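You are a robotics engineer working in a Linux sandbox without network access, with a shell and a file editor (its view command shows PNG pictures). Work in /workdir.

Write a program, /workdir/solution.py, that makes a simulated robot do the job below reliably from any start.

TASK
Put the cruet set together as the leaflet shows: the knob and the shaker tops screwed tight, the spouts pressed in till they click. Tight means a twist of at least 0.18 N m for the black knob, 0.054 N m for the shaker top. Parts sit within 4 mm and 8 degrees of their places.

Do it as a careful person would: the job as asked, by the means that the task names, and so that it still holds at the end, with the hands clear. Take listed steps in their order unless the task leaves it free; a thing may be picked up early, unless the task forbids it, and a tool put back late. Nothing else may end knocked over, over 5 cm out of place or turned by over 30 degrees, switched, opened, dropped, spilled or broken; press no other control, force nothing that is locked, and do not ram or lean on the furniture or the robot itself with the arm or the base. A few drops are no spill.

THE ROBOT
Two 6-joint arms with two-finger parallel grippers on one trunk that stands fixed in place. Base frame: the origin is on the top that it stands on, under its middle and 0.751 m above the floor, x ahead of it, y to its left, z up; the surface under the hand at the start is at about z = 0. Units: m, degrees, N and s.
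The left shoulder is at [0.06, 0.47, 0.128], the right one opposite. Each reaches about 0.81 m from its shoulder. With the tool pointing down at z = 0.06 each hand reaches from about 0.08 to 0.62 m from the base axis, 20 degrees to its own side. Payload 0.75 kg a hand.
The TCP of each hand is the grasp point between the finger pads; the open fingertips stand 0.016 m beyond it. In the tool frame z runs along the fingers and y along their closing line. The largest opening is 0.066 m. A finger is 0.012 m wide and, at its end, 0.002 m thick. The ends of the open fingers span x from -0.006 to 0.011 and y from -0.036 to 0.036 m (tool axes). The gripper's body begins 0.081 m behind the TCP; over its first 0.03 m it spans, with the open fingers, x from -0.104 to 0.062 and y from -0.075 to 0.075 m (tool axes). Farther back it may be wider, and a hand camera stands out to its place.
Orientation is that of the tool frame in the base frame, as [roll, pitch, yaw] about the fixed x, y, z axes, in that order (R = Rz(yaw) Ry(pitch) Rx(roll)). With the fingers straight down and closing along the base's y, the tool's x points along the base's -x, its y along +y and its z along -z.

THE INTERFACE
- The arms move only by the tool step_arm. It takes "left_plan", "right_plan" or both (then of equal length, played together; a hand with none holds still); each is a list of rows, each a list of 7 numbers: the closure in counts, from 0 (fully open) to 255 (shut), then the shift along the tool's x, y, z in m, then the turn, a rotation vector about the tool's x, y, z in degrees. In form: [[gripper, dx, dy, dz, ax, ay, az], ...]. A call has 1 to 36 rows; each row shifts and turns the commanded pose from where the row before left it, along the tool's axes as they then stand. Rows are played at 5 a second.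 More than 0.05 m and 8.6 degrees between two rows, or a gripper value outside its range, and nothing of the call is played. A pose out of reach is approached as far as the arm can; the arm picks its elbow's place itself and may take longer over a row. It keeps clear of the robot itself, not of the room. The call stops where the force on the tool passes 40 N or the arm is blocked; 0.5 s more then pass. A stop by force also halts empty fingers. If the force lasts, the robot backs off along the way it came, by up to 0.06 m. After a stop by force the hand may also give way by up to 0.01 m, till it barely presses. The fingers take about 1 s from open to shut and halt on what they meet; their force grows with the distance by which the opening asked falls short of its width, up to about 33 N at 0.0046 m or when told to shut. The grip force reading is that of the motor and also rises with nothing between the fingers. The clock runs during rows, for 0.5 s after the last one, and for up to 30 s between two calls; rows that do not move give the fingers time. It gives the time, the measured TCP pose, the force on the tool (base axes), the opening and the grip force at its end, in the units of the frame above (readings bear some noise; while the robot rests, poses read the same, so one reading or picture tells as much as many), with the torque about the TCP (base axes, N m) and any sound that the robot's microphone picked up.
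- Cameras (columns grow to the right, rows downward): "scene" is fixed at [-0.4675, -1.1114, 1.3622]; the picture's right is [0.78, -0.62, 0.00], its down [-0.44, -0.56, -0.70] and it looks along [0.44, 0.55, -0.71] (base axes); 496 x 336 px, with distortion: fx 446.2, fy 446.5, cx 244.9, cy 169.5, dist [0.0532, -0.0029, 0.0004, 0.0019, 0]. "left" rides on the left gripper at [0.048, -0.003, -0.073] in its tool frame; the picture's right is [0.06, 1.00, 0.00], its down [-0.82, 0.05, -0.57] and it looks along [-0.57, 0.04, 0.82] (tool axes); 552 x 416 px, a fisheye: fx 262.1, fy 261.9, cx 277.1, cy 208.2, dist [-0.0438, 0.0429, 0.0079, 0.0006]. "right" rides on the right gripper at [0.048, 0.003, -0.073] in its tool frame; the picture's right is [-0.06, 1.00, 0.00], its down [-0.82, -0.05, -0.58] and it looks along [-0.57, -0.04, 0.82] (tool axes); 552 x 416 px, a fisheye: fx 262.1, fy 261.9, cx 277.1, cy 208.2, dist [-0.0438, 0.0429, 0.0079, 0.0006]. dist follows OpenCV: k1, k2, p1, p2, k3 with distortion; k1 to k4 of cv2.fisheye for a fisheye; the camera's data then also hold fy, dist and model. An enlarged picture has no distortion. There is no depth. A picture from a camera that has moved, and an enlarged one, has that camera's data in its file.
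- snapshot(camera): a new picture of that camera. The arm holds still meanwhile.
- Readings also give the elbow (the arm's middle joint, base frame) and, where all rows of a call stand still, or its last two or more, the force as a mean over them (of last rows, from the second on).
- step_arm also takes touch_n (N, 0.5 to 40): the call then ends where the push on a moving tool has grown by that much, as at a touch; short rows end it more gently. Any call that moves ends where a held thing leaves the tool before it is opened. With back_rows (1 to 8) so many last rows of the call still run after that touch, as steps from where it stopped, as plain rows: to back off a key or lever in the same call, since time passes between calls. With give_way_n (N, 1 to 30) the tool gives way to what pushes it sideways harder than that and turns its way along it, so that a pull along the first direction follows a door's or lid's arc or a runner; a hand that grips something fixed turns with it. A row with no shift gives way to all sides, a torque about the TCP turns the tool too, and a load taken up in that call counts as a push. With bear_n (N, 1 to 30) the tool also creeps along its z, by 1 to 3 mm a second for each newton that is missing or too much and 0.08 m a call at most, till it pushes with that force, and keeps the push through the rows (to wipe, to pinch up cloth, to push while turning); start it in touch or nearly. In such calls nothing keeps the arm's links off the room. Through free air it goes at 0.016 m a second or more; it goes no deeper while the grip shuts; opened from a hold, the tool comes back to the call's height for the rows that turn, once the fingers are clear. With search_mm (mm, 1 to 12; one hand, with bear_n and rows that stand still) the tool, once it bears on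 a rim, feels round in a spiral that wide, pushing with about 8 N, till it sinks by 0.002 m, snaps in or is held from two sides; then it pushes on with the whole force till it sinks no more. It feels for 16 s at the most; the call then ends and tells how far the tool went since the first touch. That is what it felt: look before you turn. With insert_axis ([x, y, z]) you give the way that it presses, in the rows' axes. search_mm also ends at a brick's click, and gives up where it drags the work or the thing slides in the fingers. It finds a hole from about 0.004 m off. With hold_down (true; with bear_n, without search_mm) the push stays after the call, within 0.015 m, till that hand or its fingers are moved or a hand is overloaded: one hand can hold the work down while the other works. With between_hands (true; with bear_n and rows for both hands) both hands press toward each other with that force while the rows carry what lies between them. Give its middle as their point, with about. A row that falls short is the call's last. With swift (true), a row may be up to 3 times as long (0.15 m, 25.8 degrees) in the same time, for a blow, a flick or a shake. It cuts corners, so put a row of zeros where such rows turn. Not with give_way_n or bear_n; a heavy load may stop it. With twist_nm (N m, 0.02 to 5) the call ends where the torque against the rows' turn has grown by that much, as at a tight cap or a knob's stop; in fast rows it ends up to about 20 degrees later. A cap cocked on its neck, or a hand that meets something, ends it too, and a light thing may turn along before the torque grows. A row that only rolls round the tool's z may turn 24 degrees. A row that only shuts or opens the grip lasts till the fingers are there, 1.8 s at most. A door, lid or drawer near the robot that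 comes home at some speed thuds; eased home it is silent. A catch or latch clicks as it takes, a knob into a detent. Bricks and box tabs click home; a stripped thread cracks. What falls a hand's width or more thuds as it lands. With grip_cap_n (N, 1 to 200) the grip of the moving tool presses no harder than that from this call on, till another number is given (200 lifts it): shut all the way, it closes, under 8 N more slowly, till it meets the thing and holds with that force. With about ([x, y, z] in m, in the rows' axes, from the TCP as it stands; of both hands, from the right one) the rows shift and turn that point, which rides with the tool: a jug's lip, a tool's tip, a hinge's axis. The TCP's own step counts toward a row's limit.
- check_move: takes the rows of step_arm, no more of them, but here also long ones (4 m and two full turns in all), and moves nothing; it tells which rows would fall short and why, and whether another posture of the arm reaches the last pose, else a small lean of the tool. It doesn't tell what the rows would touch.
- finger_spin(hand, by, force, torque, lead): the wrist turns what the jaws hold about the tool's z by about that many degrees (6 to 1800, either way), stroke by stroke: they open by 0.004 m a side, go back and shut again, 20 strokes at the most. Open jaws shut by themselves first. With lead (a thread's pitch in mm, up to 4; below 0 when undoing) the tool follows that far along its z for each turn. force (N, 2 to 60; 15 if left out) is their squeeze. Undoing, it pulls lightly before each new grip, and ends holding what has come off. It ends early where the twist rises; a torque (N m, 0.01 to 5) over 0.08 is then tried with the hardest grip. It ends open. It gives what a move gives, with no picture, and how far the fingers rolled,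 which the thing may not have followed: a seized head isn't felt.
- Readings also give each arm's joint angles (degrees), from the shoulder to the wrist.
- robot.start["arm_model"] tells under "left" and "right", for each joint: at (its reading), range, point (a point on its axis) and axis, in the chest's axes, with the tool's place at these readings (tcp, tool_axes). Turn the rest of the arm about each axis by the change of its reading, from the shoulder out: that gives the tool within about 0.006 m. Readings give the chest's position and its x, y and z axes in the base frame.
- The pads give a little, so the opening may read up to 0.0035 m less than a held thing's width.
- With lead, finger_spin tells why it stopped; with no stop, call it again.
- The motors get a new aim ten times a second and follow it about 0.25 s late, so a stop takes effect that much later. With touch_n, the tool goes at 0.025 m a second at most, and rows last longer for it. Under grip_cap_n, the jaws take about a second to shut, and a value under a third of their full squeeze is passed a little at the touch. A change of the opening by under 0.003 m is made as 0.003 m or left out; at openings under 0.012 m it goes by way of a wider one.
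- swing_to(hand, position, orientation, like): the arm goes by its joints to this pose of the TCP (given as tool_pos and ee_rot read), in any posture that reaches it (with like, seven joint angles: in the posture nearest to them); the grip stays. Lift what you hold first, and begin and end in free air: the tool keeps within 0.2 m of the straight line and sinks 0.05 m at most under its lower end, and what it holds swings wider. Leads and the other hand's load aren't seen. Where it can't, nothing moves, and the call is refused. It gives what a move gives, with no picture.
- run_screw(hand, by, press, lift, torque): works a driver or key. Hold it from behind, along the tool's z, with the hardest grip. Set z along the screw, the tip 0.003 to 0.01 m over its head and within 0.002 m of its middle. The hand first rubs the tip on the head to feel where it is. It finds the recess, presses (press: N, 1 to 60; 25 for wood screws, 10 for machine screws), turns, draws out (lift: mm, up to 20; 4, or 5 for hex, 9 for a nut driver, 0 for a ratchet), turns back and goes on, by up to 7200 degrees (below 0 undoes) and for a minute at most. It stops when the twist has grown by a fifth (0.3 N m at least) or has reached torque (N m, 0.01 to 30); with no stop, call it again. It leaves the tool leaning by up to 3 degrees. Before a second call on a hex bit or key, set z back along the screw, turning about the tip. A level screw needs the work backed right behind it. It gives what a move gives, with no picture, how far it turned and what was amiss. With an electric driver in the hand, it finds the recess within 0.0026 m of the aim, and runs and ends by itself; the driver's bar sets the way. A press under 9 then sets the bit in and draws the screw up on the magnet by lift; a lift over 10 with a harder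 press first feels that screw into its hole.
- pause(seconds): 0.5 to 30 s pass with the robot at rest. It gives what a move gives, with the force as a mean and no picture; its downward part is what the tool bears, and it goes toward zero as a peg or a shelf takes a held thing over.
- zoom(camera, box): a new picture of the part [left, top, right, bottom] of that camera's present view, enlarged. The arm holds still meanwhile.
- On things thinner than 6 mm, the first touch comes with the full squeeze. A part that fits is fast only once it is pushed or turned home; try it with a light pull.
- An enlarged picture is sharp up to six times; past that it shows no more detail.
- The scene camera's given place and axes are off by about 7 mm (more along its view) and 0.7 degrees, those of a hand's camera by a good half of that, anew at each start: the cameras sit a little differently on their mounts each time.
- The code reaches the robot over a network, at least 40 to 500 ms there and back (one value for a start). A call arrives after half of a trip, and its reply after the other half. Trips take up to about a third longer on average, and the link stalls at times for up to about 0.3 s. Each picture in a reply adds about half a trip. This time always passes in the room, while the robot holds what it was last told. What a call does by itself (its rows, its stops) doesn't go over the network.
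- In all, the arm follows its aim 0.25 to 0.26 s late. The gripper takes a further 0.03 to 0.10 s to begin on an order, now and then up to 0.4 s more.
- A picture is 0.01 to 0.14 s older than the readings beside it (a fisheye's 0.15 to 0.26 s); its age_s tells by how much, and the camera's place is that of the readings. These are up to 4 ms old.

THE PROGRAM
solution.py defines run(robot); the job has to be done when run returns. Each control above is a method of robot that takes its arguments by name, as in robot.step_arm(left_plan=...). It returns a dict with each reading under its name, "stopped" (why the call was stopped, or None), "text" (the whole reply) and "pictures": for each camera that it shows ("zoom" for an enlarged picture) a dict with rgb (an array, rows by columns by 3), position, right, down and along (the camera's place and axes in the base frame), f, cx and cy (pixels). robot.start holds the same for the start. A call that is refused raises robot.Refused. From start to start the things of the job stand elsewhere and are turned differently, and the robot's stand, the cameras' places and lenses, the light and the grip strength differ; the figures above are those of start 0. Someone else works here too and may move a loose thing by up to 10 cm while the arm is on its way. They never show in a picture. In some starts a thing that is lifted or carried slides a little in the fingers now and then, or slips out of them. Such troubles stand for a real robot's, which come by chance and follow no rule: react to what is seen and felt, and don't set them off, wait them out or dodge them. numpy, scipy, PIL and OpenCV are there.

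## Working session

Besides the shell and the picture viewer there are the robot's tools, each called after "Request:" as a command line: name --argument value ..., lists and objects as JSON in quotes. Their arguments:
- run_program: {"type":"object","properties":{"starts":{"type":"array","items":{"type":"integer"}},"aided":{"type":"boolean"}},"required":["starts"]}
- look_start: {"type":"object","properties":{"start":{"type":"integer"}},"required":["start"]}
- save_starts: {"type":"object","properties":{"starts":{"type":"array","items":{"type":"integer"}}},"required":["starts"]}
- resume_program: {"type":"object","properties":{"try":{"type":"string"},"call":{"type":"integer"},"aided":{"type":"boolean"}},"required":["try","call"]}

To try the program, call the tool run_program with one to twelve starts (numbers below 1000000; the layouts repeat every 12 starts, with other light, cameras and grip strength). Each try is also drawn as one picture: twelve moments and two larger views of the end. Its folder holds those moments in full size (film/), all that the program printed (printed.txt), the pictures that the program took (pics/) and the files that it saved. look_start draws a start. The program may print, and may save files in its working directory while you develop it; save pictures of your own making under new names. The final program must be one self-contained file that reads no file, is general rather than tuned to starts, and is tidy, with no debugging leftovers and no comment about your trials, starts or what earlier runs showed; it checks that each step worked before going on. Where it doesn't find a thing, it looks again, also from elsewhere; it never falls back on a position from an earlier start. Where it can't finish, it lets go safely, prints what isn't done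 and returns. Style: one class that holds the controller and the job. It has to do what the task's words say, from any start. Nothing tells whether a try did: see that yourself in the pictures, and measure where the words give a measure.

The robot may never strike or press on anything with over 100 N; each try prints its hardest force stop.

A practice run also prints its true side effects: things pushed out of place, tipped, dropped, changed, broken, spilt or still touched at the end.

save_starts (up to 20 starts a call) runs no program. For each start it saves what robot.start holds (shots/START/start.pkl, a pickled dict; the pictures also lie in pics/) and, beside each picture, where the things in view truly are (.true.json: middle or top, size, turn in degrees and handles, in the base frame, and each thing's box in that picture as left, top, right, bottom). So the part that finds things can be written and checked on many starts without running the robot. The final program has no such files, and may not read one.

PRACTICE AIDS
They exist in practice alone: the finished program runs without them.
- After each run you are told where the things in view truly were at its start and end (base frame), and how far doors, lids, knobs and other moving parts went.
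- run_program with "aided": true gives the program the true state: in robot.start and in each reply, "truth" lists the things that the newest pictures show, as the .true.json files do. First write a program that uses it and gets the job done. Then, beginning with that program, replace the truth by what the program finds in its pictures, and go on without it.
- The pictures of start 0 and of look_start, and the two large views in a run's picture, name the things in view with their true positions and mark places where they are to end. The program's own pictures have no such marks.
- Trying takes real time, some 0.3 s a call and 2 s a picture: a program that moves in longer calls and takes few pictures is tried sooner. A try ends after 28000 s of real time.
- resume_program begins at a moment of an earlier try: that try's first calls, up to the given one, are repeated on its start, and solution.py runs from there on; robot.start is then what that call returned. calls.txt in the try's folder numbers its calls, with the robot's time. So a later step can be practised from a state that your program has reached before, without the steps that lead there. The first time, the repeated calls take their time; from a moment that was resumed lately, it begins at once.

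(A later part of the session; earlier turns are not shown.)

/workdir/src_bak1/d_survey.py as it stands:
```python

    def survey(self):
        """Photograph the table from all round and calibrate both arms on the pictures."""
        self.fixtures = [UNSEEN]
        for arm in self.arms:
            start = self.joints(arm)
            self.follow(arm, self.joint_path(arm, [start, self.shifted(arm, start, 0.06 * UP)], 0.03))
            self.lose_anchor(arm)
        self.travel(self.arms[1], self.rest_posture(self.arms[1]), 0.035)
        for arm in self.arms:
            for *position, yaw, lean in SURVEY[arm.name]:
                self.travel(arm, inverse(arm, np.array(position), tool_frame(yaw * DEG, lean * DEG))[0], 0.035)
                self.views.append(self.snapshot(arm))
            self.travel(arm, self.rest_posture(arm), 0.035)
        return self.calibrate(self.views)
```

```bash
cd /workdir; cat src/c_where.py src/d_survey.py src/e_grasp.py
```

```text
    # ------------------------------------------------------------------ finding things

    def measure_light(self, views):
        for arm in self.arms:
            tones = np.vstack([self.tones(view.rgb[::4, ::4]).reshape(-1, 3) for view in views if view.arm is arm])
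            arm.light = np.median(tones[tones[:, 0] > np.percentile(tones[:, 0], 80)], 0)

    def best_views(self, views, centre, solids, count, radius=0.015):
        """The nearest pictures that show a place, from different sides if possible."""
        points = centre + radius * np.vstack([heading(np.arange(5) * 0.4 * np.pi), UP])
        worth = np.array([self.unblocked(view, points, solids).mean() ** 2 / norm(centre - view.centre) for view in views])
        sights, chosen = unit([view.centre - centre for view in views]), []
        while len(chosen) < count and worth.max() > 0.2:
            best = worth.argmax()
            chosen.append(views[best])
            worth *= 1 - 0.5 * np.exp(-(angle_between(sights, sights[best]) / (25 * DEG)) ** 2)
            worth[best] = 0
        return chosen

    def tint_share(self, thing, views, solids):
        """How well the pictures show a shape's colours on its surface, and other colours round it."""
        shape, sums = thing.shape, np.full((2, 2), [0.0, 1e-9])
        points, normals = thing.position + shape.skin[:, :3] @ thing.frame.T, shape.skin[:, 3:6] @ thing.frame.T
        for view in views:
            facing = dot(unit(view.centre - points), normals)
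            shown = facing > 0.25
            shown[shown] = self.unblocked(view, points[shown], solids)
            if shown.any():
                around = heading(np.arange(12) * np.pi / 6) @ frame_along(middle_of(thing) - view.centre).T
                girth = ((points - middle_of(thing)) @ around.T).max(0)[:, None] + 0.007
                both = np.vstack([points[shown], middle_of(thing) + around * girth])
                tones = self.tones(self.sample(view.rgb, project(view, both)[None])[0])
                match = np.array([self.tint_match(view, tones, tint) for tint in shape.tints])
                area = (facing * shape.skin[:, 6])[shown]
                sums[0] += np.choose(shape.skin[shown, 7].astype(int), match[:, :-12]) @ area, area.sum()
                sums[1] += match[-1, -12:].mean(), 1
        inside, outside = sums[:, 0] / sums[:, 1]
        return max(inside - 0.6 * outside * (shape.turned and shape.tints[-1] != "metal"), 0)

    def table_grid(self, views):
        """A grid over the table, with the colour that each picture shows at each point."""
        points = np.stack(np.meshgrid(np.arange(0.04, 0.56, GRID_STEP), np.arange(-0.58, 0.58, GRID_STEP),
                                      GRID_LEVELS, indexing="ij"), -1)
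        seen = []
        for view in views:
            coarse = points[1::3, 1::3, 1:2]
            clear = self.unblocked(view, coarse.reshape(-1, 3), ROBOT_SOLIDS[1:]).reshape(coarse.shape[:3])
            clear = np.pad(np.kron(clear, np.ones((3, 3, 1), np.float32)), ((0, 2), (0, 2), (0, 0)))
            weight = ndimage.minimum_filter(clear, (3, 3, 1))[:len(points), :points.shape[1]]
            weight = np.float32(weight / norm(points - view.centre) ** 2 * (norm(points - view.centre) < 0.6))
            pixels = project(view, points).reshape(len(points), -1, 2)
            seen.append((view, weight, self.sample(view.rgb, pixels).reshape(points.shape)[weight > 0]))
        return Record(points=points, seen=seen, votes={})

    def tint_votes(self, grid, tint):
        """For each grid point, how much the pictures agree that it has a colour."""
        if tint not in grid.votes:
            total, weights = np.zeros((2,) + grid.points.shape[:3], np.float32)
            for view, weight, colours in grid.seen:
                total[weight > 0] += weight[weight > 0] * self.tint_match(view, self.tones(colours), tint)
                weights += weight
            grid.votes[tint] = total / (weights + 12)
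        return grid.votes[tint]

    def find_boards(self, grid):
        """The two boards show as light rectangles on the dark table."""
        light = np.minimum(self.tint_votes(grid, "board")[..., 0], 0.5) - 0.3
        marks = np.arange(-40, 41) * GRID_STEP
        cells = np.stack(np.meshgrid(marks, marks, [0.005], indexing="ij"), -1)[:, :, 0]
        frames = turn_about(2, np.arange(0, 180, 1.5) * DEG)
        for name in BOARDS:
            shape = SHAPES[name]
            masks = [np.clip(0.5 - solid_distance(shape.solids[0], cells @ frame) / GRID_STEP, 0, 1) for frame in frames]
            scores = np.array([cv2.filter2D(light, -1, mask, borderType=cv2.BORDER_CONSTANT) for mask in masks])
            k, *cell = np.unravel_index(scores.argmax(), scores.shape)
            centre = grid.points[tuple(cell)][0] * [1, 1, 0]
            views = self.best_views([entry[0] for entry in grid.seen], centre + 0.01 * UP, ROBOT_SOLIDS, 7, 0.1)
            fit = max((self.refine(Record(shape=shape, position=centre, frame=frames[k] @ turn_about(2, half)), views,
                                   ROBOT_SOLIDS, 0.004, LEVEL) for half in (0, np.pi)), key=lambda fit: fit.support)
            fit.name, self.things[name] = name, fit
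            light[norm(grid.points[:, :, 0] - centre) < shape.reach] = -0.3

    def proposals(self, shape, grid):
        """Places at which a patch of a shape's colour and size shows from all sides, the best first."""
        size = shape.solids[:, 15:].max() if shape.turned else shape.reach * 0.6
        blur = np.array([size, size, 0]) / GRID_STEP
        free = distance_to(np.vstack([ROBOT_SOLIDS[1:], self.fixtures]), grid.points * [1, 1, 0.5], 0.02) > 0.015
        votes = self.tint_votes(grid, shape.tints[-1]) * (free | shape.turned)
        score = ndimage.gaussian_filter(votes, 0.5 * blur) - 0.8 * shape.turned * ndimage.gaussian_filter(votes, 1.7 * blur)
        if shape.turned:
            free &= distance_to(self.scenery(BOARDS), grid.points, 0.004) > 0.002
            choices = [(shape.skin[:, 2].mean(), shape.middle[2]), (size, size)]
            choices += [np.add(choices[0], SOCKET_FLOOR - 0.005)] * (shape.name == "dipper")
        else:
            choices = [(shape.skin[0, 2], shape.middle[2])]
        seen_at, middles = np.array(choices).T + 0.005
        levels = abs(GRID_LEVELS[:, None] - seen_at).argmin(0)
        score, points = (score * free)[:, :, levels], grid.points[:, :, levels, :2]
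        while score.max() > 0.04:
            best = np.unravel_index(score.argmax(), score.shape)
            yield np.r_[points[best], middles[best[2]]]
            score[norm(points - points[best]) < max(size, 0.014)] = 0

    def fit_near(self, shape, centre, views, solids, frames, span):
        """The best fit of a shape that rests near a point; its merit tells how sure the pictures make it."""
        views = self.best_views(views, centre, solids, 5 if shape.turned else 7, 0.5 * shape.reach)
        if not views:
            return None
        levels = np.arange(-0.001, max(centre[2] * shape.turned, 0.025), 0.002)
        columns = centre * [1, 1, 0] + np.multiply.outer((0.3, 1), shape.reach * heading(np.arange(8) * np.pi / 4)).reshape(-1, 1, 3)
        ground = ((distance_to(solids, columns + levels[:, None] * UP, 0.001) < 0) * (levels + 0.001)).max(1)
        fits = [self.refine(guess, views, solids, 1.1 * shape.spacing, LOOSE if shape.turned else LEVEL)
                for guess in self.search(shape, centre, views, frames, span, solids, (ground.min(), ground.max()))]
        best = max(fits, key=lambda fit: self.judge(fit, views, solids))
        if shape.turned:
            other = Record(shape=shape, position=best.position, frame=best.frame)
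            self.turn_over(other)
            other = self.refine(other, views, solids, 1.1 * shape.spacing)
            best, other = sorted((best, other), key=lambda fit: -self.judge(fit, views, solids))
            best.lead = best.merit - other.merit
        return best

    def judge(self, fit, views, solids):
        """Give a fit its merit, by outline, colour and contact with the ground."""
        shape = fit.shape
        gap = distance_to(solids, fit.position + shape.edges[:, :3] @ fit.frame.T, 0.02).min() * shape.turned
        coverage = min(1.0, fit.sightings / min(2.5, 0.7 * len(views)))
        fit.merit = fit.support * np.sqrt(self.tint_share(fit, views, solids) * coverage) / (1 + (gap / 0.007) ** 2)
        return fit.merit

    @staticmethod
    def overlap(thing, solids):
        """How deep a thing reaches into solids."""
        balls = thing.shape.balls
        return (balls[:, 3] - distance_to(solids, thing.position + balls[:, :3] @ thing.frame.T, 0.02)).max()

    def candidates(self, shape, wanted, grid, sure):
        """Fits of a shape at the likeliest places, until enough of them are sure."""
        views, solids, found = [entry[0] for entry in grid.seen], self.scenery(), []
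        frames = LOOSE_ATTITUDES if shape.turned else turn_about(2, np.arange(0, 360, 4) * DEG)
        for place in itertools.islice(self.proposals(shape, grid), 6 + 3 * wanted if shape.turned else 4):
            if any(fit.merit > SURE and norm(middle_of(fit) - place) < shape.reach for fit in found):
                continue
            fit = self.fit_near(shape, place, views, solids, frames, max(0.011, 0.4 * shape.reach))
            found += [fit] if fit else []
            if sum(fit.merit > sure for fit in found) >= wanted + (shape.name in ("spout", "top")):
                break
        return found

    def find_things(self, names, grid, sure):
        """Look for things anywhere in a grid's pictures; the best fits take their places first, unsure ones after a close look."""
        shapes, refuted = [shape_of(name).name for name in names], []
        fits = [fit for kind in dict.fromkeys(shapes) for fit in self.candidates(SHAPES[kind], shapes.count(kind), grid, sure)]
        for fit in sorted(fits, key=lambda fit: -fit.merit):
            fit.name = next((name for name in names if shape_of(name) is fit.shape and name not in self.things), None)
            tried = any(shape is fit.shape and norm(middle_of(fit) - place) < 0.008 for shape, place in refuted)
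            if fit.name and fit.merit > DOUBTFUL and not tried and self.overlap(fit, self.scenery()) < 0.007:
                self.things[fit.name] = fit
                if fit.merit < sure and not self.inspect(fit):
                    refuted.append((fit.shape, middle_of(self.things.pop(fit.name))))

    def find_leaflet(self, marks):
        """A solid for the leaning leaflet and the room behind it, from the landmarks on its face."""
        marks = marks[(marks[:, 2] > 0.02) & (marks[:, 0] > 0.42) & (norm(marks[:, :2]) < 0.9)]
        frames = turn_about(2, np.arange(-45, 46) * DEG) @ turn_about(1, LEAFLET_LEAN)
        depths = marks @ frames[:, :, 0].T
        level = abs(depths[:, None] - depths) < 0.003
        if len(marks) == 0 or level.sum(1).max() < 8:
            return UNSEEN[2:]
        mark, k = np.unravel_index(level.sum(1).argmax(), depths.shape)
        face = marks[level[mark, :, k]] @ frames[k] / MM
        depth = np.median(face[:, 0])
        foot = depth * np.tan(LEAFLET_LEAN)
        solid = box((depth - 2, min(face[:, 1].max() - 430, face[:, 1].min()), foot),
                    (depth + 200, max(face[:, 1].min() + 430, face[:, 1].max()), foot + 315))
        return placed_solids([solid], np.zeros(3), frames[k])

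    def look_round(self, arm, jitter):
        """Wide pictures of an arm's half of the table from all round."""
        views = []
        for pose in SURVEY[arm.name]:
            *position, yaw, lean = pose + jitter * self.random.normal(0, (0.02, 0.02, 0.005, 12, 4))
            goal, slack = inverse(arm, np.array(position), tool_frame(yaw * DEG, lean * DEG))
            if slack > 0 and self.clearance(arm, goal, self.moving_balls(arm), self.obstacles(arm)) > 0.015:
                self.travel(arm, goal, 0.035)
                views.append(self.snapshot(arm))
        self.travel(arm, self.rest_posture(arm), 0.035)
        return views

    def missing(self, names=LARGE_THINGS + SMALL_THINGS):
        return [name for name in names if name not in self.things]

    def take_stock(self, grid, sure):
        for names in (LARGE_THINGS, SMALL_THINGS):
            self.find_things(self.missing(names), grid, sure)
            self.unseen = UNSEEN[:bool(self.missing()) + bool(self.missing(["stand"]))]

    def survey(self):
        """Photograph the table from all round, calibrate both arms on the pictures and find what is there."""
        for arm in self.arms:
            start = self.joints(arm)
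            self.follow(arm, self.joint_path(arm, [start, self.shifted(arm, start, 0.06 * UP)], 0.03))
            self.lose_anchor(arm)
        self.travel(self.arms[1], self.rest_posture(self.arms[1]), 0.035)
        views = [view for arm in self.arms for view in self.look_round(arm, 0)]
        self.fixtures = np.vstack([SURROUNDS, self.find_leaflet(self.calibrate(views))])
        self.unseen = UNSEEN[:2]
        self.measure_light(views)
        grid = self.table_grid(views)
        self.find_boards(grid)
        self.take_stock(grid, SURE)
        self.search_for(self.missing(), self.arms[::-1])

    def forget_moved(self, views):
        """Strike off the loose things that new pictures no longer show where they were."""
        for name in [name for name in SMALL_THINGS if name in self.things and name not in self.fitted]:
            thing, solids = self.things[name], self.scenery([name])
            best = self.best_views(views, middle_of(thing), solids, 4)
            if len(best) > 2 and norm(best[1].centre - thing.position) < 0.4:
                if self.judge(self.refine(thing, best, solids, 2 * MM, belief(3, 5)), best, solids) < 2 * DOUBTFUL:
                    del self.things[name]

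    def search_for(self, names, arms):
        """Look round with one arm after the other until the things are found; both keep high meanwhile."""
        views = []
        for arm in arms:
            if self.missing(names):
                self.withdraw(arm.other)
                self.withdraw(arm)
                self.unseen = UNSEEN[:1 + bool(self.missing(["stand"]))]
                views += self.look_round(arm, 1)
                self.forget_moved(views)
                self.take_stock(self.table_grid(views), 1.0)
        self.unseen = UNSEEN[:0]

    # ------------------------------------------------------------------ planning grasps

    def seat_of(self, name):
        """Where a part belongs, by what is known of its carrier now."""
        step = STEPS[name]
        carrier, frame = self.things[step.carrier], self.things["stand"].frame
        mouth = carrier.position + carrier.frame @ (step.place + step.depth * UP)
        return Record(position=mouth - step.depth * frame[:, 2], frame=frame, depth=step.depth, carrier=carrier)

    def ease(self, arm, positions, frames, openings, shifts, solids):
        """How well a hand can take poses and make the shifts from them: 1 at best, -inf where it cannot."""
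        poses = positions + shifts
        q, slack = inverse(arm, poses, np.broadcast_to(frames, poses.shape + (3,)))
        slack = np.where((np.ptp(q, axis=0).max(-1) < 80 * DEG) & (frames[..., 2, 2] < 0.05), slack.min(0), -1)
        gap, openings = np.full(slack.shape, -1.0), np.broadcast_to(openings, slack.shape)
        for opening in np.unique(openings):
            tried = (slack > DEG) & (openings == opening)
            gap[tried] = 0.008
            for postures in q:
                if tried.any():
                    gap[tried] = np.minimum(gap[tried], self.clearance(arm, postures[tried], hand_balls(opening), solids, 0.008))
                    tried &= gap > 1.5 * MM
        return np.where(gap > 1.5 * MM, 1 - (1 - gap / 0.008) ** 2 - 0.5 * np.exp(-abs(slack) / (8 * DEG)), -np.inf)

    def work_solids(self, name):
        """What a hand has to keep clear of while it handles a thing; it may come a little closer to the ground."""
        solids = self.scenery([name])
        solids[(solids[:, 2] < 0.006) & (solids[:, 12] > 0.1), 2] -= MM
        return solids

    def ease_at(self, arm, thing, goal, rise, grasps, yaws, play):
        """The ease of each grasp, turned by each yaw round the thing's axis, with the thing at a goal."""
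        spins = goal.frame @ turn_about(2, yaws)
        positions = goal.position + np.einsum("yij,gj->gyi", spins, [grasp.position for grasp in grasps])
        frames = spins @ np.array([grasp.frame for grasp in grasps])[:, None]
        back = -frames[..., 2] * np.array([grasp.retreat for grasp in grasps])[:, None, None]
        shifts = np.array([0 * back, back / 2, back, 0 * back + rise / 2 * UP, 0 * back + rise * UP])
        openings = np.minimum([[grasp.width + 2 * play] for grasp in grasps], FULL_OPENING)
        return self.ease(arm, positions, frames, openings, shifts, self.work_solids(thing.name)), positions, frames

    def rank_grasps(self, arm, thing, goal=None, rise=0.0, take=True):
        """Grasps with which an arm can take a thing where it is, or lower it to a goal, or both; the best first."""
        grasps, yaws = grasp_options(thing.shape), np.arange(24) * 15 * DEG
        merit = np.zeros((len(grasps), len(yaws)))
        if take:
            merit, _, frames = self.ease_at(arm, thing, thing, 0.025, grasps, yaws, PICK_PLAY)
            merit -= 1.2 * abs(frames[..., 2, 1])
            possible = np.flatnonzero(np.isfinite(merit).any(1))
            grasps, merit = [grasps[k] for k in possible], merit[possible]
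        if goal and grasps:
            there = self.ease_at(arm, thing, goal, rise, grasps, yaws, RELEASE_PLAY)[0]
            merit += there.max(1, keepdims=True) if thing.shape.turned else there
        for grasp, row in zip(grasps, merit):
            liking = min(grasp.touch / 0.012, 1) - (grasp.lean / 100) ** 2 - 6 * abs(grasp.height - thing.shape.middle[2])
            grasp.arm, grasp.merit = arm, row.max() + liking + self.whim()
        ranked = [spun(grasp, yaws[row.argmax()]) for grasp, row in zip(grasps, merit) if np.isfinite(grasp.merit)]
        return sorted(ranked, key=lambda grasp: -grasp.merit)

    @staticmethod
    def present_grasp(arm):
        """The grasp as the held thing really sits in it."""
        return Record(**{**vars(arm.grasp), "position": -arm.held.position @ arm.held.frame, "frame": arm.held.frame.T})

    def plan_handover(self, thing, first, seconds):
        """A grasp for the other hand that fits beside the first one, and a pose in the air for passing the thing; or None."""
        giver, pairs = swept_balls(first, RELEASE_PLAY), []
        for second in seconds:
            taker, yaws = swept_balls(second, PICK_PLAY), np.arange(12) * 30 * DEG + np.arctan2(*first.frame[1::-1, 1])
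            gaps = [(cdist(giver[:, :3], taker[:, :3] @ spin.T) - giver[:, 3:] - taker[:, 3]).min()
                    for spin in turn_about(2, yaws - np.arctan2(*second.frame[1::-1, 1]))]
            pairs += [(second.merit + 100 * min(gap, 0.012), spun(second, yaw - np.arctan2(*second.frame[1::-1, 1])))
                      for gap, yaw in zip(gaps, yaws) if gap > 0.005]
        places = self.random.uniform((0.17, -0.2, 0.14), (0.42, 0.2, 0.33), (3000, 3))
        frames, solids = Rotation.random(3000, random_state=self.random).as_matrix(), self.scenery([thing.name])
        for _, second in sorted(pairs, key=lambda pair: -pair[0])[:12]:
            postures, merit = [], -2 * places[:, 2]
            for grasp in (first, second):
                tools = frames @ grasp.frame
                back = np.array([0, grasp.retreat + STANDOFF])[:, None, None] * tools[:, :, 2]
                q, slack = inverse(grasp.arm, places + frames @ grasp.position - back, np.array([tools] * 2))
                merit = merit + np.where(slack.min(0) > 6 * DEG, np.minimum(slack.min(0), 25 * DEG), -np.inf)
                postures.append(q)
            for k in np.argsort(-merit)[:min(np.isfinite(merit).sum(), 30)]:
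                links = [self.arm_solids(grasp.arm, q[0, k])[len(HAND_SOLIDS):] for grasp, q in zip((first, second), postures)]
                if all(self.clearance(grasp.arm, q[:, k], hand_balls(FULL_OPENING), np.vstack([solids, other])).min() > 0.025
                       for grasp, q, other in zip((first, second), postures, links[::-1])):
                    return Record(grasp=second, posture=postures[0][0, k])
        return None

    def plan_release(self, arm, goal, rise):
        """The attitude in which the held thing can best be lowered to a goal, or None."""
        held, grasp = arm.held, self.present_grasp(arm)
        yaws = np.arange(72 if held.thing.shape.turned else 1) * 5 * DEG
        ease, positions, frames = (part[0] for part in self.ease_at(arm, held.thing, goal, rise, [grasp], yaws, RELEASE_PLAY))
        ease -= 0.08 * norm(inverse(arm, positions, frames)[0] - self.joints(arm))
        return goal.frame @ turn_about(2, yaws[ease.argmax()]) if np.isfinite(ease.max()) else None
```

```bash
cd /workdir; cat src/f_handle.py
```

```text
    # ------------------------------------------------------------------ looking closely

    def nearest_first(self, point):
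        return sorted(self.arms, key=lambda arm: norm(point - arm.shoulder))

    def close_view(self, centre, radius, solids, worth):
        """An enlarged picture of a place from the direction of most worth, in a list that is empty if there is none."""
        points = centre + 0.5 * min(radius, 0.03) * np.vstack([heading(np.arange(5) * 0.4 * np.pi), UP])
        for arm in self.nearest_first(centre):
            if not arm.held and self.go_and_see(arm, points, worth, solids, 0.12 + radius):
                return [self.zoom(arm, centre, radius)]
        return []

    @staticmethod
    def from_a_new_side(views, centre, rise):
        """The worth of lines of sight: best at the given rise and square to those of the pictures so far."""
        sides = [unit((view.centre - centre)[:2]) for view in views]
        return lambda sights: -6 * (sights[:, 2] - rise) ** 2 - 2 * sum(dot(unit(sights[:, :2]), side) ** 2 for side in sides)

    def set_on_ground(self, thing):
        """Make a thing's pose agree with its resting on what lies under it."""
        if thing.frame[2, 2] > np.cos(4 * DEG):
            self.shift_thing(thing, np.zeros(3), turn_onto(thing.frame[:, 2], UP), middle_of(thing))
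        if thing.shape.turned:
            gap = distance_to(self.scenery([thing.name]), thing.position + thing.shape.hull @ thing.frame.T, 0.02).min()
            thing.position = thing.position - UP * gap * (abs(gap) < 0.004)

    @staticmethod
    def shift_thing(thing, shift, rotation, pivot):
        thing.position, thing.frame = pivot + shift + rotation @ (thing.position - pivot), rotation @ thing.frame

    def turn_over(self, thing):
        self.shift_thing(thing, np.zeros(3), turn(np.pi * thing.frame[:, 0]), middle_of(thing))

    def inspect(self, thing):
        """Look at a thing from two sides or more and note exactly how it lies; tells whether it is there."""
        shape, centre, solids, views = thing.shape, middle_of(thing), self.scenery([thing.name]), []
        frames = LOOSE_ATTITUDES if shape.turned else turn_about(2, np.arange(-12, 13, 2) * DEG) @ thing.frame
        radius, reversible = shape.reach + 0.012, shape.name in ("stem", "collar")
        for _ in range(2):
            views += self.close_view(centre, radius, solids, self.from_a_new_side(views, centre, 0.6))
        fit = self.fit_near(shape, centre, views, solids, frames, 0.011)
        if fit is None or fit.merit < 0.6 * CLOSE_MERIT:
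            return False
        if fit.merit < SURE or shape.turned and not reversible and fit.lead < 0.04:
            end = unit(fit.frame[:, 2] * np.sign(fit.frame[2, 2] + 0.5) + 0.7 * UP)
            views += self.close_view(middle_of(fit), radius, solids, lambda sights: 4 * sights @ end)
            fit = self.fit_near(shape, middle_of(fit), views, solids, frames, 0.008)
        if fit is None or fit.merit < CLOSE_MERIT:
            return False
        thing.position, thing.frame = fit.position, fit.frame
        if reversible and thing.frame[2, 2] < 0:
            self.turn_over(thing)
        if shape.turned:
            thing.frame = frame_along(thing.frame[:, 2])
        self.set_on_ground(thing)
        return True

    def locate(self, name):
        """A loose thing with its present pose; it is searched for if it is not where it was."""
        thing, arms = self.things.get(name), self.arms
        if thing and not self.inspect(thing):
            arms = self.nearest_first(self.things.pop(name).position)
        self.search_for([name], arms)
        if name not in self.things:
            raise Setback("the %s is nowhere to be seen" % name)
        return self.things[name]

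    def locate_set(self):
        """Measure again where the stand is, with all that is on it."""
        base = self.things["rack" if "rack" in self.fitted else "stand"]
        position, frame = base.position, base.frame
        if not self.inspect(base):
            parts = {name: self.things.pop(name) for name in {"stand", *self.fitted}}
            try:
                base = self.locate(base.name)
            finally:
                self.things.update({**parts, base.name: base})
        for name in {"stand", *self.fitted} - {base.name}:
            self.shift_thing(self.things[name], base.position - position, base.frame @ frame.T, position)

    # ------------------------------------------------------------------ picking up and setting down

    def steer(self, arm, position, frame, tolerance, step=0.008, point=np.zeros(3)):
        """Move straight to a pose in free air, and correct until a point of the tool is where it should be."""
        for _ in range(4):
            self.move_straight(arm, position, frame, step)
            origin, attitude = self.pose(arm)
            if norm((origin + attitude @ point - position - frame @ point) * [1, 1, 0.6]) < tolerance:
                return

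    @staticmethod
    def grasp_pose(thing, grasp, back=0.0):
        frame = thing.frame @ grasp.frame
        return thing.position + thing.frame @ grasp.position - back * frame[:, 2], frame

    def look_again(self, arm, thing, prior, span):
        """Correct a thing's pose by one enlarged picture from the hand that is at it."""
        view = self.zoom(arm, middle_of(thing), thing.shape.reach + 0.01)
        view.slack = scatter(0.35)
        seen = self.refine(thing, [view], self.scenery([thing.name]), 1.5 * MM, prior, span)
        if seen.support < 0.3:
            raise Setback("the %s is not where it was" % thing.name)
        thing.position, thing.frame = seen.position, seen.frame
        if holder := self.holder_of(thing):
            self.hold(holder, thing)

    def reach_for(self, thing, grasp, back, prior):
        """Bring the open fingers round a thing, from some way back."""
        arm = grasp.arm
        self.travel(arm, inverse(arm, *self.grasp_pose(thing, grasp, back))[0])
        self.set_opening(arm, grasp.width + 2 * PICK_PLAY)
        self.look_again(arm, thing, prior, 0.007)
        self.steer(arm, *self.grasp_pose(thing, grasp, 0.7 * grasp.retreat), 1.5 * MM)
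        self.steer(arm, *self.grasp_pose(thing, grasp), 1.6 * MM)

    def grip(self, thing, grasp, force):
        """Shut the fingers; that centres the thing between them."""
        arm = grasp.arm
        arm.grasp = grasp
        self.set_opening(arm, 0, grip_cap_n=force)
        if not -4.5 * MM < arm.opening - grasp.width < 2.5 * MM or arm.opening < 2 * MM:
            raise Setback("the %s was not gripped properly" % thing.name)
        position, frame = self.pose(arm)
        contact, across = thing.position + grasp.height * thing.frame[:, 2], frame[:, 1]
        axis = thing.frame[:, 2] - across * (thing.frame[:, 2] @ across)
        self.shift_thing(thing, across * ((position - contact) @ across), turn_onto(thing.frame[:, 2], axis), contact)
        self.hold(arm, thing)

    def pick(self, thing, grasp):
        """Take a thing and lift it clear."""
        arm = grasp.arm
        self.reach_for(thing, grasp, grasp.retreat, belief((2.5, 2.5, 1), 0.7))
        self.grip(thing, grasp, GRIP_FORCE if thing.shape.turned else HARD_GRIP)
        self.lift_out(arm, 0.025)
        self.check_grip(arm)

    def lift_out(self, arm, least):
        """Raise the held thing straight up, by so much at least and right out of its seat if it is in there."""
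        thing = arm.held.thing
        if thing.name in STEPS and STEPS[thing.name].carrier in ("stand", *self.fitted):
            seat = self.seat_of(thing.name)
            if norm((thing.position - seat.position)[:2]) < 0.012:
                least = max(least, seat.depth + 2 * HOVER - self.height_over(arm, seat))
        if least > 0:
            self.move_straight(arm, self.pose(arm)[0] + least * UP, step=0.007, free=False)

    def hand_over(self, giver, seconds):
        """Pass the held thing to the other hand, which takes it with one of the given grasps; tells whether one fits."""
        thing = giver.held.thing
        plan = self.plan_handover(thing, self.present_grasp(giver), seconds)
        if plan is None:
            return False
        self.travel(giver, plan.posture, step=0.026)
        self.check_grip(giver)
        self.reach_for(thing, plan.grasp, plan.grasp.retreat + STANDOFF, belief(2.5, 0.7))
        self.grip(thing, plan.grasp, GRIP_FORCE)
        self.release(giver, STANDOFF)
        self.travel(giver, self.rest_posture(giver))
        self.check_grip(giver.other)
        return True

    def first_grasp(self, thing, goal=None, rise=0.0):
        """The best grasp that serves for taking a thing to a goal, else one from which the other hand can take it over."""
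        def best(*purpose):
            grasps = [grasp for arm in self.arms for grasp in self.rank_grasps(arm, thing, *purpose)[:8]]
            return sorted(grasps, key=lambda grasp: -grasp.merit)

        choices = best(goal, rise)[:1]
        if goal and thing.shape.turned and not (choices and choices[0].merit > 0.6):
            firsts = best()
            seconds = {arm.name: self.rank_grasps(arm.other, thing, goal, rise, take=False)[:24] for arm in self.arms}
            for first in firsts:
                if self.plan_handover(thing, first, seconds[first.arm.name]):
                    return first
            choices += firsts
        if not choices:
            raise Setback("there is no way to grip the %s" % thing.name)
        return choices[0]

    def fetch(self, thing, goal, rise):
        """Get a thing into a hand that can lower it to a goal, passing it between the hands if need be; returns that arm."""
        if not self.holder_of(thing):
            self.pick(thing, self.first_grasp(thing, goal, rise))
        for _ in range(4):
            arm = self.holder_of(thing)
            if self.plan_release(arm, goal, rise) is not None:
                return arm
            if not (thing.shape.turned and (self.hand_over(arm, self.rank_grasps(arm.other, thing, goal, rise, take=False)[:24])
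                                            or self.hand_over(arm, self.rank_grasps(arm.other, thing, take=False)[:60]))):
                break
        self.park(self.holder_of(thing))
        raise Setback("the %s cannot be put in place as it was held" % thing.name)

    @staticmethod
    def has_load(arm):
        return arm.held and arm.opening > max(arm.grasp.width - 5 * MM, 2 * MM)

    def check_grip(self, arm):
        """See whether the held thing is still in the fingers, and how it sits there."""
        thing, tool = arm.held.thing, self.pose(arm)[1]
        view = self.zoom(arm, middle_of(thing), thing.shape.reach + 0.012)
        if not self.has_load(arm):
            raise Setback("the %s has slipped out of the fingers" % thing.name)
        view.slack, solids = scatter(0.35), self.scenery([thing.name])
        fit = self.refine(thing, [view], solids, 1.5 * MM, belief((1.5, 0.6, 1.5), (0.6, 1.5, 0.6), tool), 0.004)
        if fit.support < 0.68:
            frames = turn(np.outer(np.arange(-36, 37, 3) * DEG, tool[:, 1])) @ thing.frame
            for guess in self.search(thing.shape, middle_of(thing), [view], frames, 0.014, solids, (-1, 1)):
                guess.position -= tool[:, 1] * ((middle_of(guess) - middle_of(thing)) @ tool[:, 1])
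                slid = self.refine(guess, [view], solids, 2 * MM, belief((5, 0.6, 5), (0.6, 5, 0.6), tool), 0.003)
                fit = slid if slid.support > fit.support + 0.06 else fit
        if fit.support < 0.3:
            raise Setback("the %s does not sit well in the fingers" % thing.name)
        thing.position, thing.frame = fit.position, fit.frame
        self.hold(arm, thing)

    @staticmethod
    def tool_for(arm, position, frame):
        """The TCP pose that puts the held thing at a pose."""
        attitude = frame @ arm.held.frame.T
        return position - attitude @ arm.held.position, attitude

    def release(self, arm, standoff=0.0):
        """Let go, and back the fingers away from the thing."""
        arm.held = None
        self.set_opening(arm, arm.grasp.width + 2 * RELEASE_PLAY)
        position, frame = self.pose(arm)
        self.move_straight(arm, position - (arm.grasp.retreat + standoff) * frame[:, 2], frame, 0.008)

    def level_route(self, arm, goal):
        """A way to a posture on which the held thing only turns about the vertical, or None."""
        start = self.joints(arm)
        (origin, attitude), (position, frame) = forward(arm, start), forward(arm, goal)
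        change = frame @ attitude.T
        yaw, share = np.arctan2(change[1, 0] - change[0, 1], change[0, 0] + change[1, 1]), np.linspace(0, 1, 16)
        tilts = turn(share[:, None] * turn_vector(turn_about(2, -yaw) @ change))
        balls, solids = self.moving_balls(arm), self.obstacles(arm)
        needed = min(self.clearance(arm, np.array([start, goal]), balls, solids).min() - MM, 0.015)
        for up, way in itertools.product((0, 0.02, 0.04, 0.07, 0.11), (yaw, yaw - np.sign(yaw) * 2 * np.pi)):
            points = origin + share[:, None] * (position - origin)
            points[:, 2] = points[:, 2].max() + up
            corners, slack = inverse(arm, points, turn_about(2, share * way) @ tilts @ attitude)
            corners = [start, *corners, goal]
            if slack.min() > -3 * DEG and abs(np.diff(corners, axis=0)).max() < 70 * DEG and \
                    self.clearance(arm, self.joint_path(arm, corners, 0.012), balls, solids).min() > needed:
                return corners
        return None

    def carry(self, arm, position, frame):
        """Bring the held thing to a pose, the last part of the way from above."""
        tool, attitude = self.tool_for(arm, position, frame)
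        above, slack = inverse(arm, tool + np.array([[0.018], [0.009], [0]]) * UP, np.array([attitude] * 3))
        goal = above[np.argmax(slack > 0)]
        corners = None if arm.held.thing.shape.turned else self.level_route(arm, goal)
        if corners:
            self.drive(arm, corners, 0.018)
        else:
            self.travel(arm, goal, 0.02, 0.026)
        self.check_grip(arm)
        self.move_straight(arm, *self.tool_for(arm, position, frame), 0.008)

    def set_down(self, arm, position, frame):
        thing = arm.held.thing
        self.carry(arm, position + 0.012 * UP, frame)
        self.move_straight(arm, *self.tool_for(arm, position - MM * UP, frame), 0.003, free=False)
        self.release(arm)
        thing.position, thing.frame = np.r_[thing.position[:2], position[2]], turn_onto(thing.frame[:, 2], frame[:, 2]) @ thing.frame

    def park(self, arm):
        """Set the held thing down on a free patch of a board, upright if the grasp allows."""
        thing, shape = arm.held.thing, arm.held.thing.shape
        solids = self.scenery([thing.name])
        spots = np.vstack([self.things[name].position + self.random.uniform((-0.1, -0.085, 0.01), (0.1, 0.085, 0.01), (60, 3))
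                           @ self.things[name].frame.T for name in BOARDS])
        room = distance_to(solids[solids[:, 2] > 0.008], spots + 0.01 * UP, 0.1) - 0.15 * norm(spots - arm.shoulder)
        for lying, spot in itertools.product((False, True)[:1 + shape.turned], spots[np.argsort(-room)[:12]]):
            frame = frame_along(heading(self.random.uniform(0, 2 * np.pi))) if lying else turn_about(2, self.random.uniform(0, 2 * np.pi))
            position = spot - frame @ shape.middle * [1, 1, 0] - UP * (shape.hull @ frame[2]).min()
            frame = self.plan_release(arm, Record(position=position, frame=frame), 0.02)
            if frame is not None and self.overlap(Record(shape=shape, position=position + 0.006 * UP, frame=frame), solids) < -0.004:
                return self.set_down(arm, position, frame)
        raise Setback("there is no room to set the %s down" % thing.name)

    # ------------------------------------------------------------------ putting parts in place

    def register(self, views, thing):
        """Correct pictures from one camera pose so that a thing lies in them where it is believed to be."""
        views[0].slack = scatter(2.2)
        fit = self.refine(thing, views[:1], self.scenery([thing.name]), 1.2 * MM, belief(0.01, 0.01))
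        if fit.support < 0.3 or fit.tally[0, 1] < 8:
            return []
        for view in views:
            view.centre, view.slack = view.centre - fit.shifts[0][0], fit.shifts[0][1] + scatter(0.1)
        return views

    def sight_in(self, arm, seat):
        """Measure where the held part hangs against its seat, from two sides."""
        part, views = arm.held.thing, []
        mouth = seat.position + seat.depth * seat.frame[:, 2]
        if part.name == "rack":
            mouth = mouth + RACK_PLATE * UP
        points = np.vstack([mouth + 0.012 * heading(np.arange(6) * np.pi / 3) + height * UP for height in (-0.004, 0.022)])
        solids = self.scenery([part.name, seat.carrier.name])
        for camera in [arm] * part.shape.turned + [arm.other] * 3:
            worth = self.from_a_new_side(views, mouth, 0.3 * part.shape.turned)
            if camera is not arm and not self.go_and_see(camera, points, worth, solids, 0.2):
                break
            pictures = [self.zoom(camera, mouth + 0.005 * UP, 0.036)]
            if part.shape.reach > 0.03 and camera is not arm:
                pictures.append(self.zoom(camera, middle_of(part), part.shape.reach + 0.008))
            views += self.register(pictures, seat.carrier)
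            if views:
                fit = self.refine(part, views, self.scenery([part.name]), 1.2 * MM, belief(3, 1.2), 0.006)
                lever = np.hstack([np.eye(3), skew(middle_of(fit) - mouth)])[:2]
                if fit.support > 0.35 and np.linalg.eigvalsh(lever @ fit.spread @ lever.T).max() < (0.65 * MM) ** 2 and camera is not arm:
                    self.shift_thing(part, np.zeros(3), fit.frame @ part.frame.T, self.pose(arm)[0])
                    self.hold(arm, part)
                    seat.position = seat.position + part.position - fit.position
                    return
        raise Setback("the %s cannot be seen over its place" % part.name)

    def line_up(self, arm, name):
        """Bring the held part exactly over its seat; returns the seat, turned as the part is."""
        seat = self.seat_of(name)
        seat.frame = self.plan_release(arm, seat, seat.depth + HOVER)
        rise = seat.depth + (HOVER if arm.held.thing.shape.turned else 3 * HOVER)
        self.carry(arm, seat.position + rise * UP, seat.frame)
        self.sight_in(arm, seat)
        self.steer(arm, *self.tool_for(arm, seat.position + (seat.depth + 0.004) * UP, seat.frame), MM, point=arm.held.position)
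        return seat

    def height_over(self, arm, seat):
        return (arm.held.thing.position - seat.position) @ seat.frame[:, 2]

    def lower(self, arm, seat, height, step):
        """Lower the held part to a height over its seat; returns by how much it falls short."""
        self.move_straight(arm, *self.tool_for(arm, seat.position + height * seat.frame[:, 2], seat.frame), step, free=False)
        return self.height_over(arm, seat) - height

    def circle(self, arm, seat, height, radius):
        """Rub the held part once round a small circle while aiming at a height over its seat."""
        position, frame = self.tool_for(arm, seat.position + height * seat.frame[:, 2], seat.frame)
        around = heading(self.random.uniform(0, 2 * np.pi) + np.arange(10) * np.pi / 4) * radius
        self.follow(arm, inverse(arm, np.vstack([position + around, position]), np.array([frame] * 11))[0], free=False)
        return self.height_over(arm, seat) - height

    def feed(self, arm, seat, goal):
        """Lower the held part to a height over its seat in short steps, and rub it round where it catches."""
        part = arm.held.thing
        while (height := self.height_over(arm, seat)) > goal + 2 * MM:
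            stride = 0.009 if height > seat.depth - 0.02 else 0.014
            caught = self.lower(arm, seat, max(height - stride, goal - 2.5 * MM), 0.004) > 2.2 * MM
            height, radii = self.height_over(arm, seat), iter((1.0, 1.6, 2.2, 2.8, 3.4, 4.0))
            while caught and height > goal + 2 * MM:
                radius = next(radii, None)
                if radius is None:
                    raise Setback("the %s does not go into its place" % part.name)
                self.circle(arm, seat, height - 4.5 * MM, radius * MM)
                caught = self.height_over(arm, seat) > max(height - 2.2 * MM, goal + 2 * MM)
            if height < seat.depth - 2 * MM:
                offset = part.position - seat.position
                seat.position += 0.5 * (offset - seat.frame[:, 2] * (offset @ seat.frame[:, 2]))

    def press_in(self, part):
        """Push a spout down into its bottle until it clicks or cannot be pushed harder; tells whether it clicked."""
        if not self.holder_of(part):
            grasp = self.first_grasp(part)
            self.reach_for(part, grasp, grasp.retreat, belief(2, 1))
            self.grip(part, grasp, GRIP_FORCE)
        arm = self.holder_of(part)
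        position, frame = self.pose(arm)
        for push in range(6, 40, 3):
            position[2] = self.pose(arm)[0][2]
            self.follow(arm, [inverse(arm, position, frame)[0]], free=False, push=push)
            clicked = "snap" in str(self.reply.get("heard"))
            if clicked or self.reply[arm.name + "_ft_force"][2] > 33:
                break
        self.follow(arm, [self.joints(arm)], free=False)
        return clicked
```

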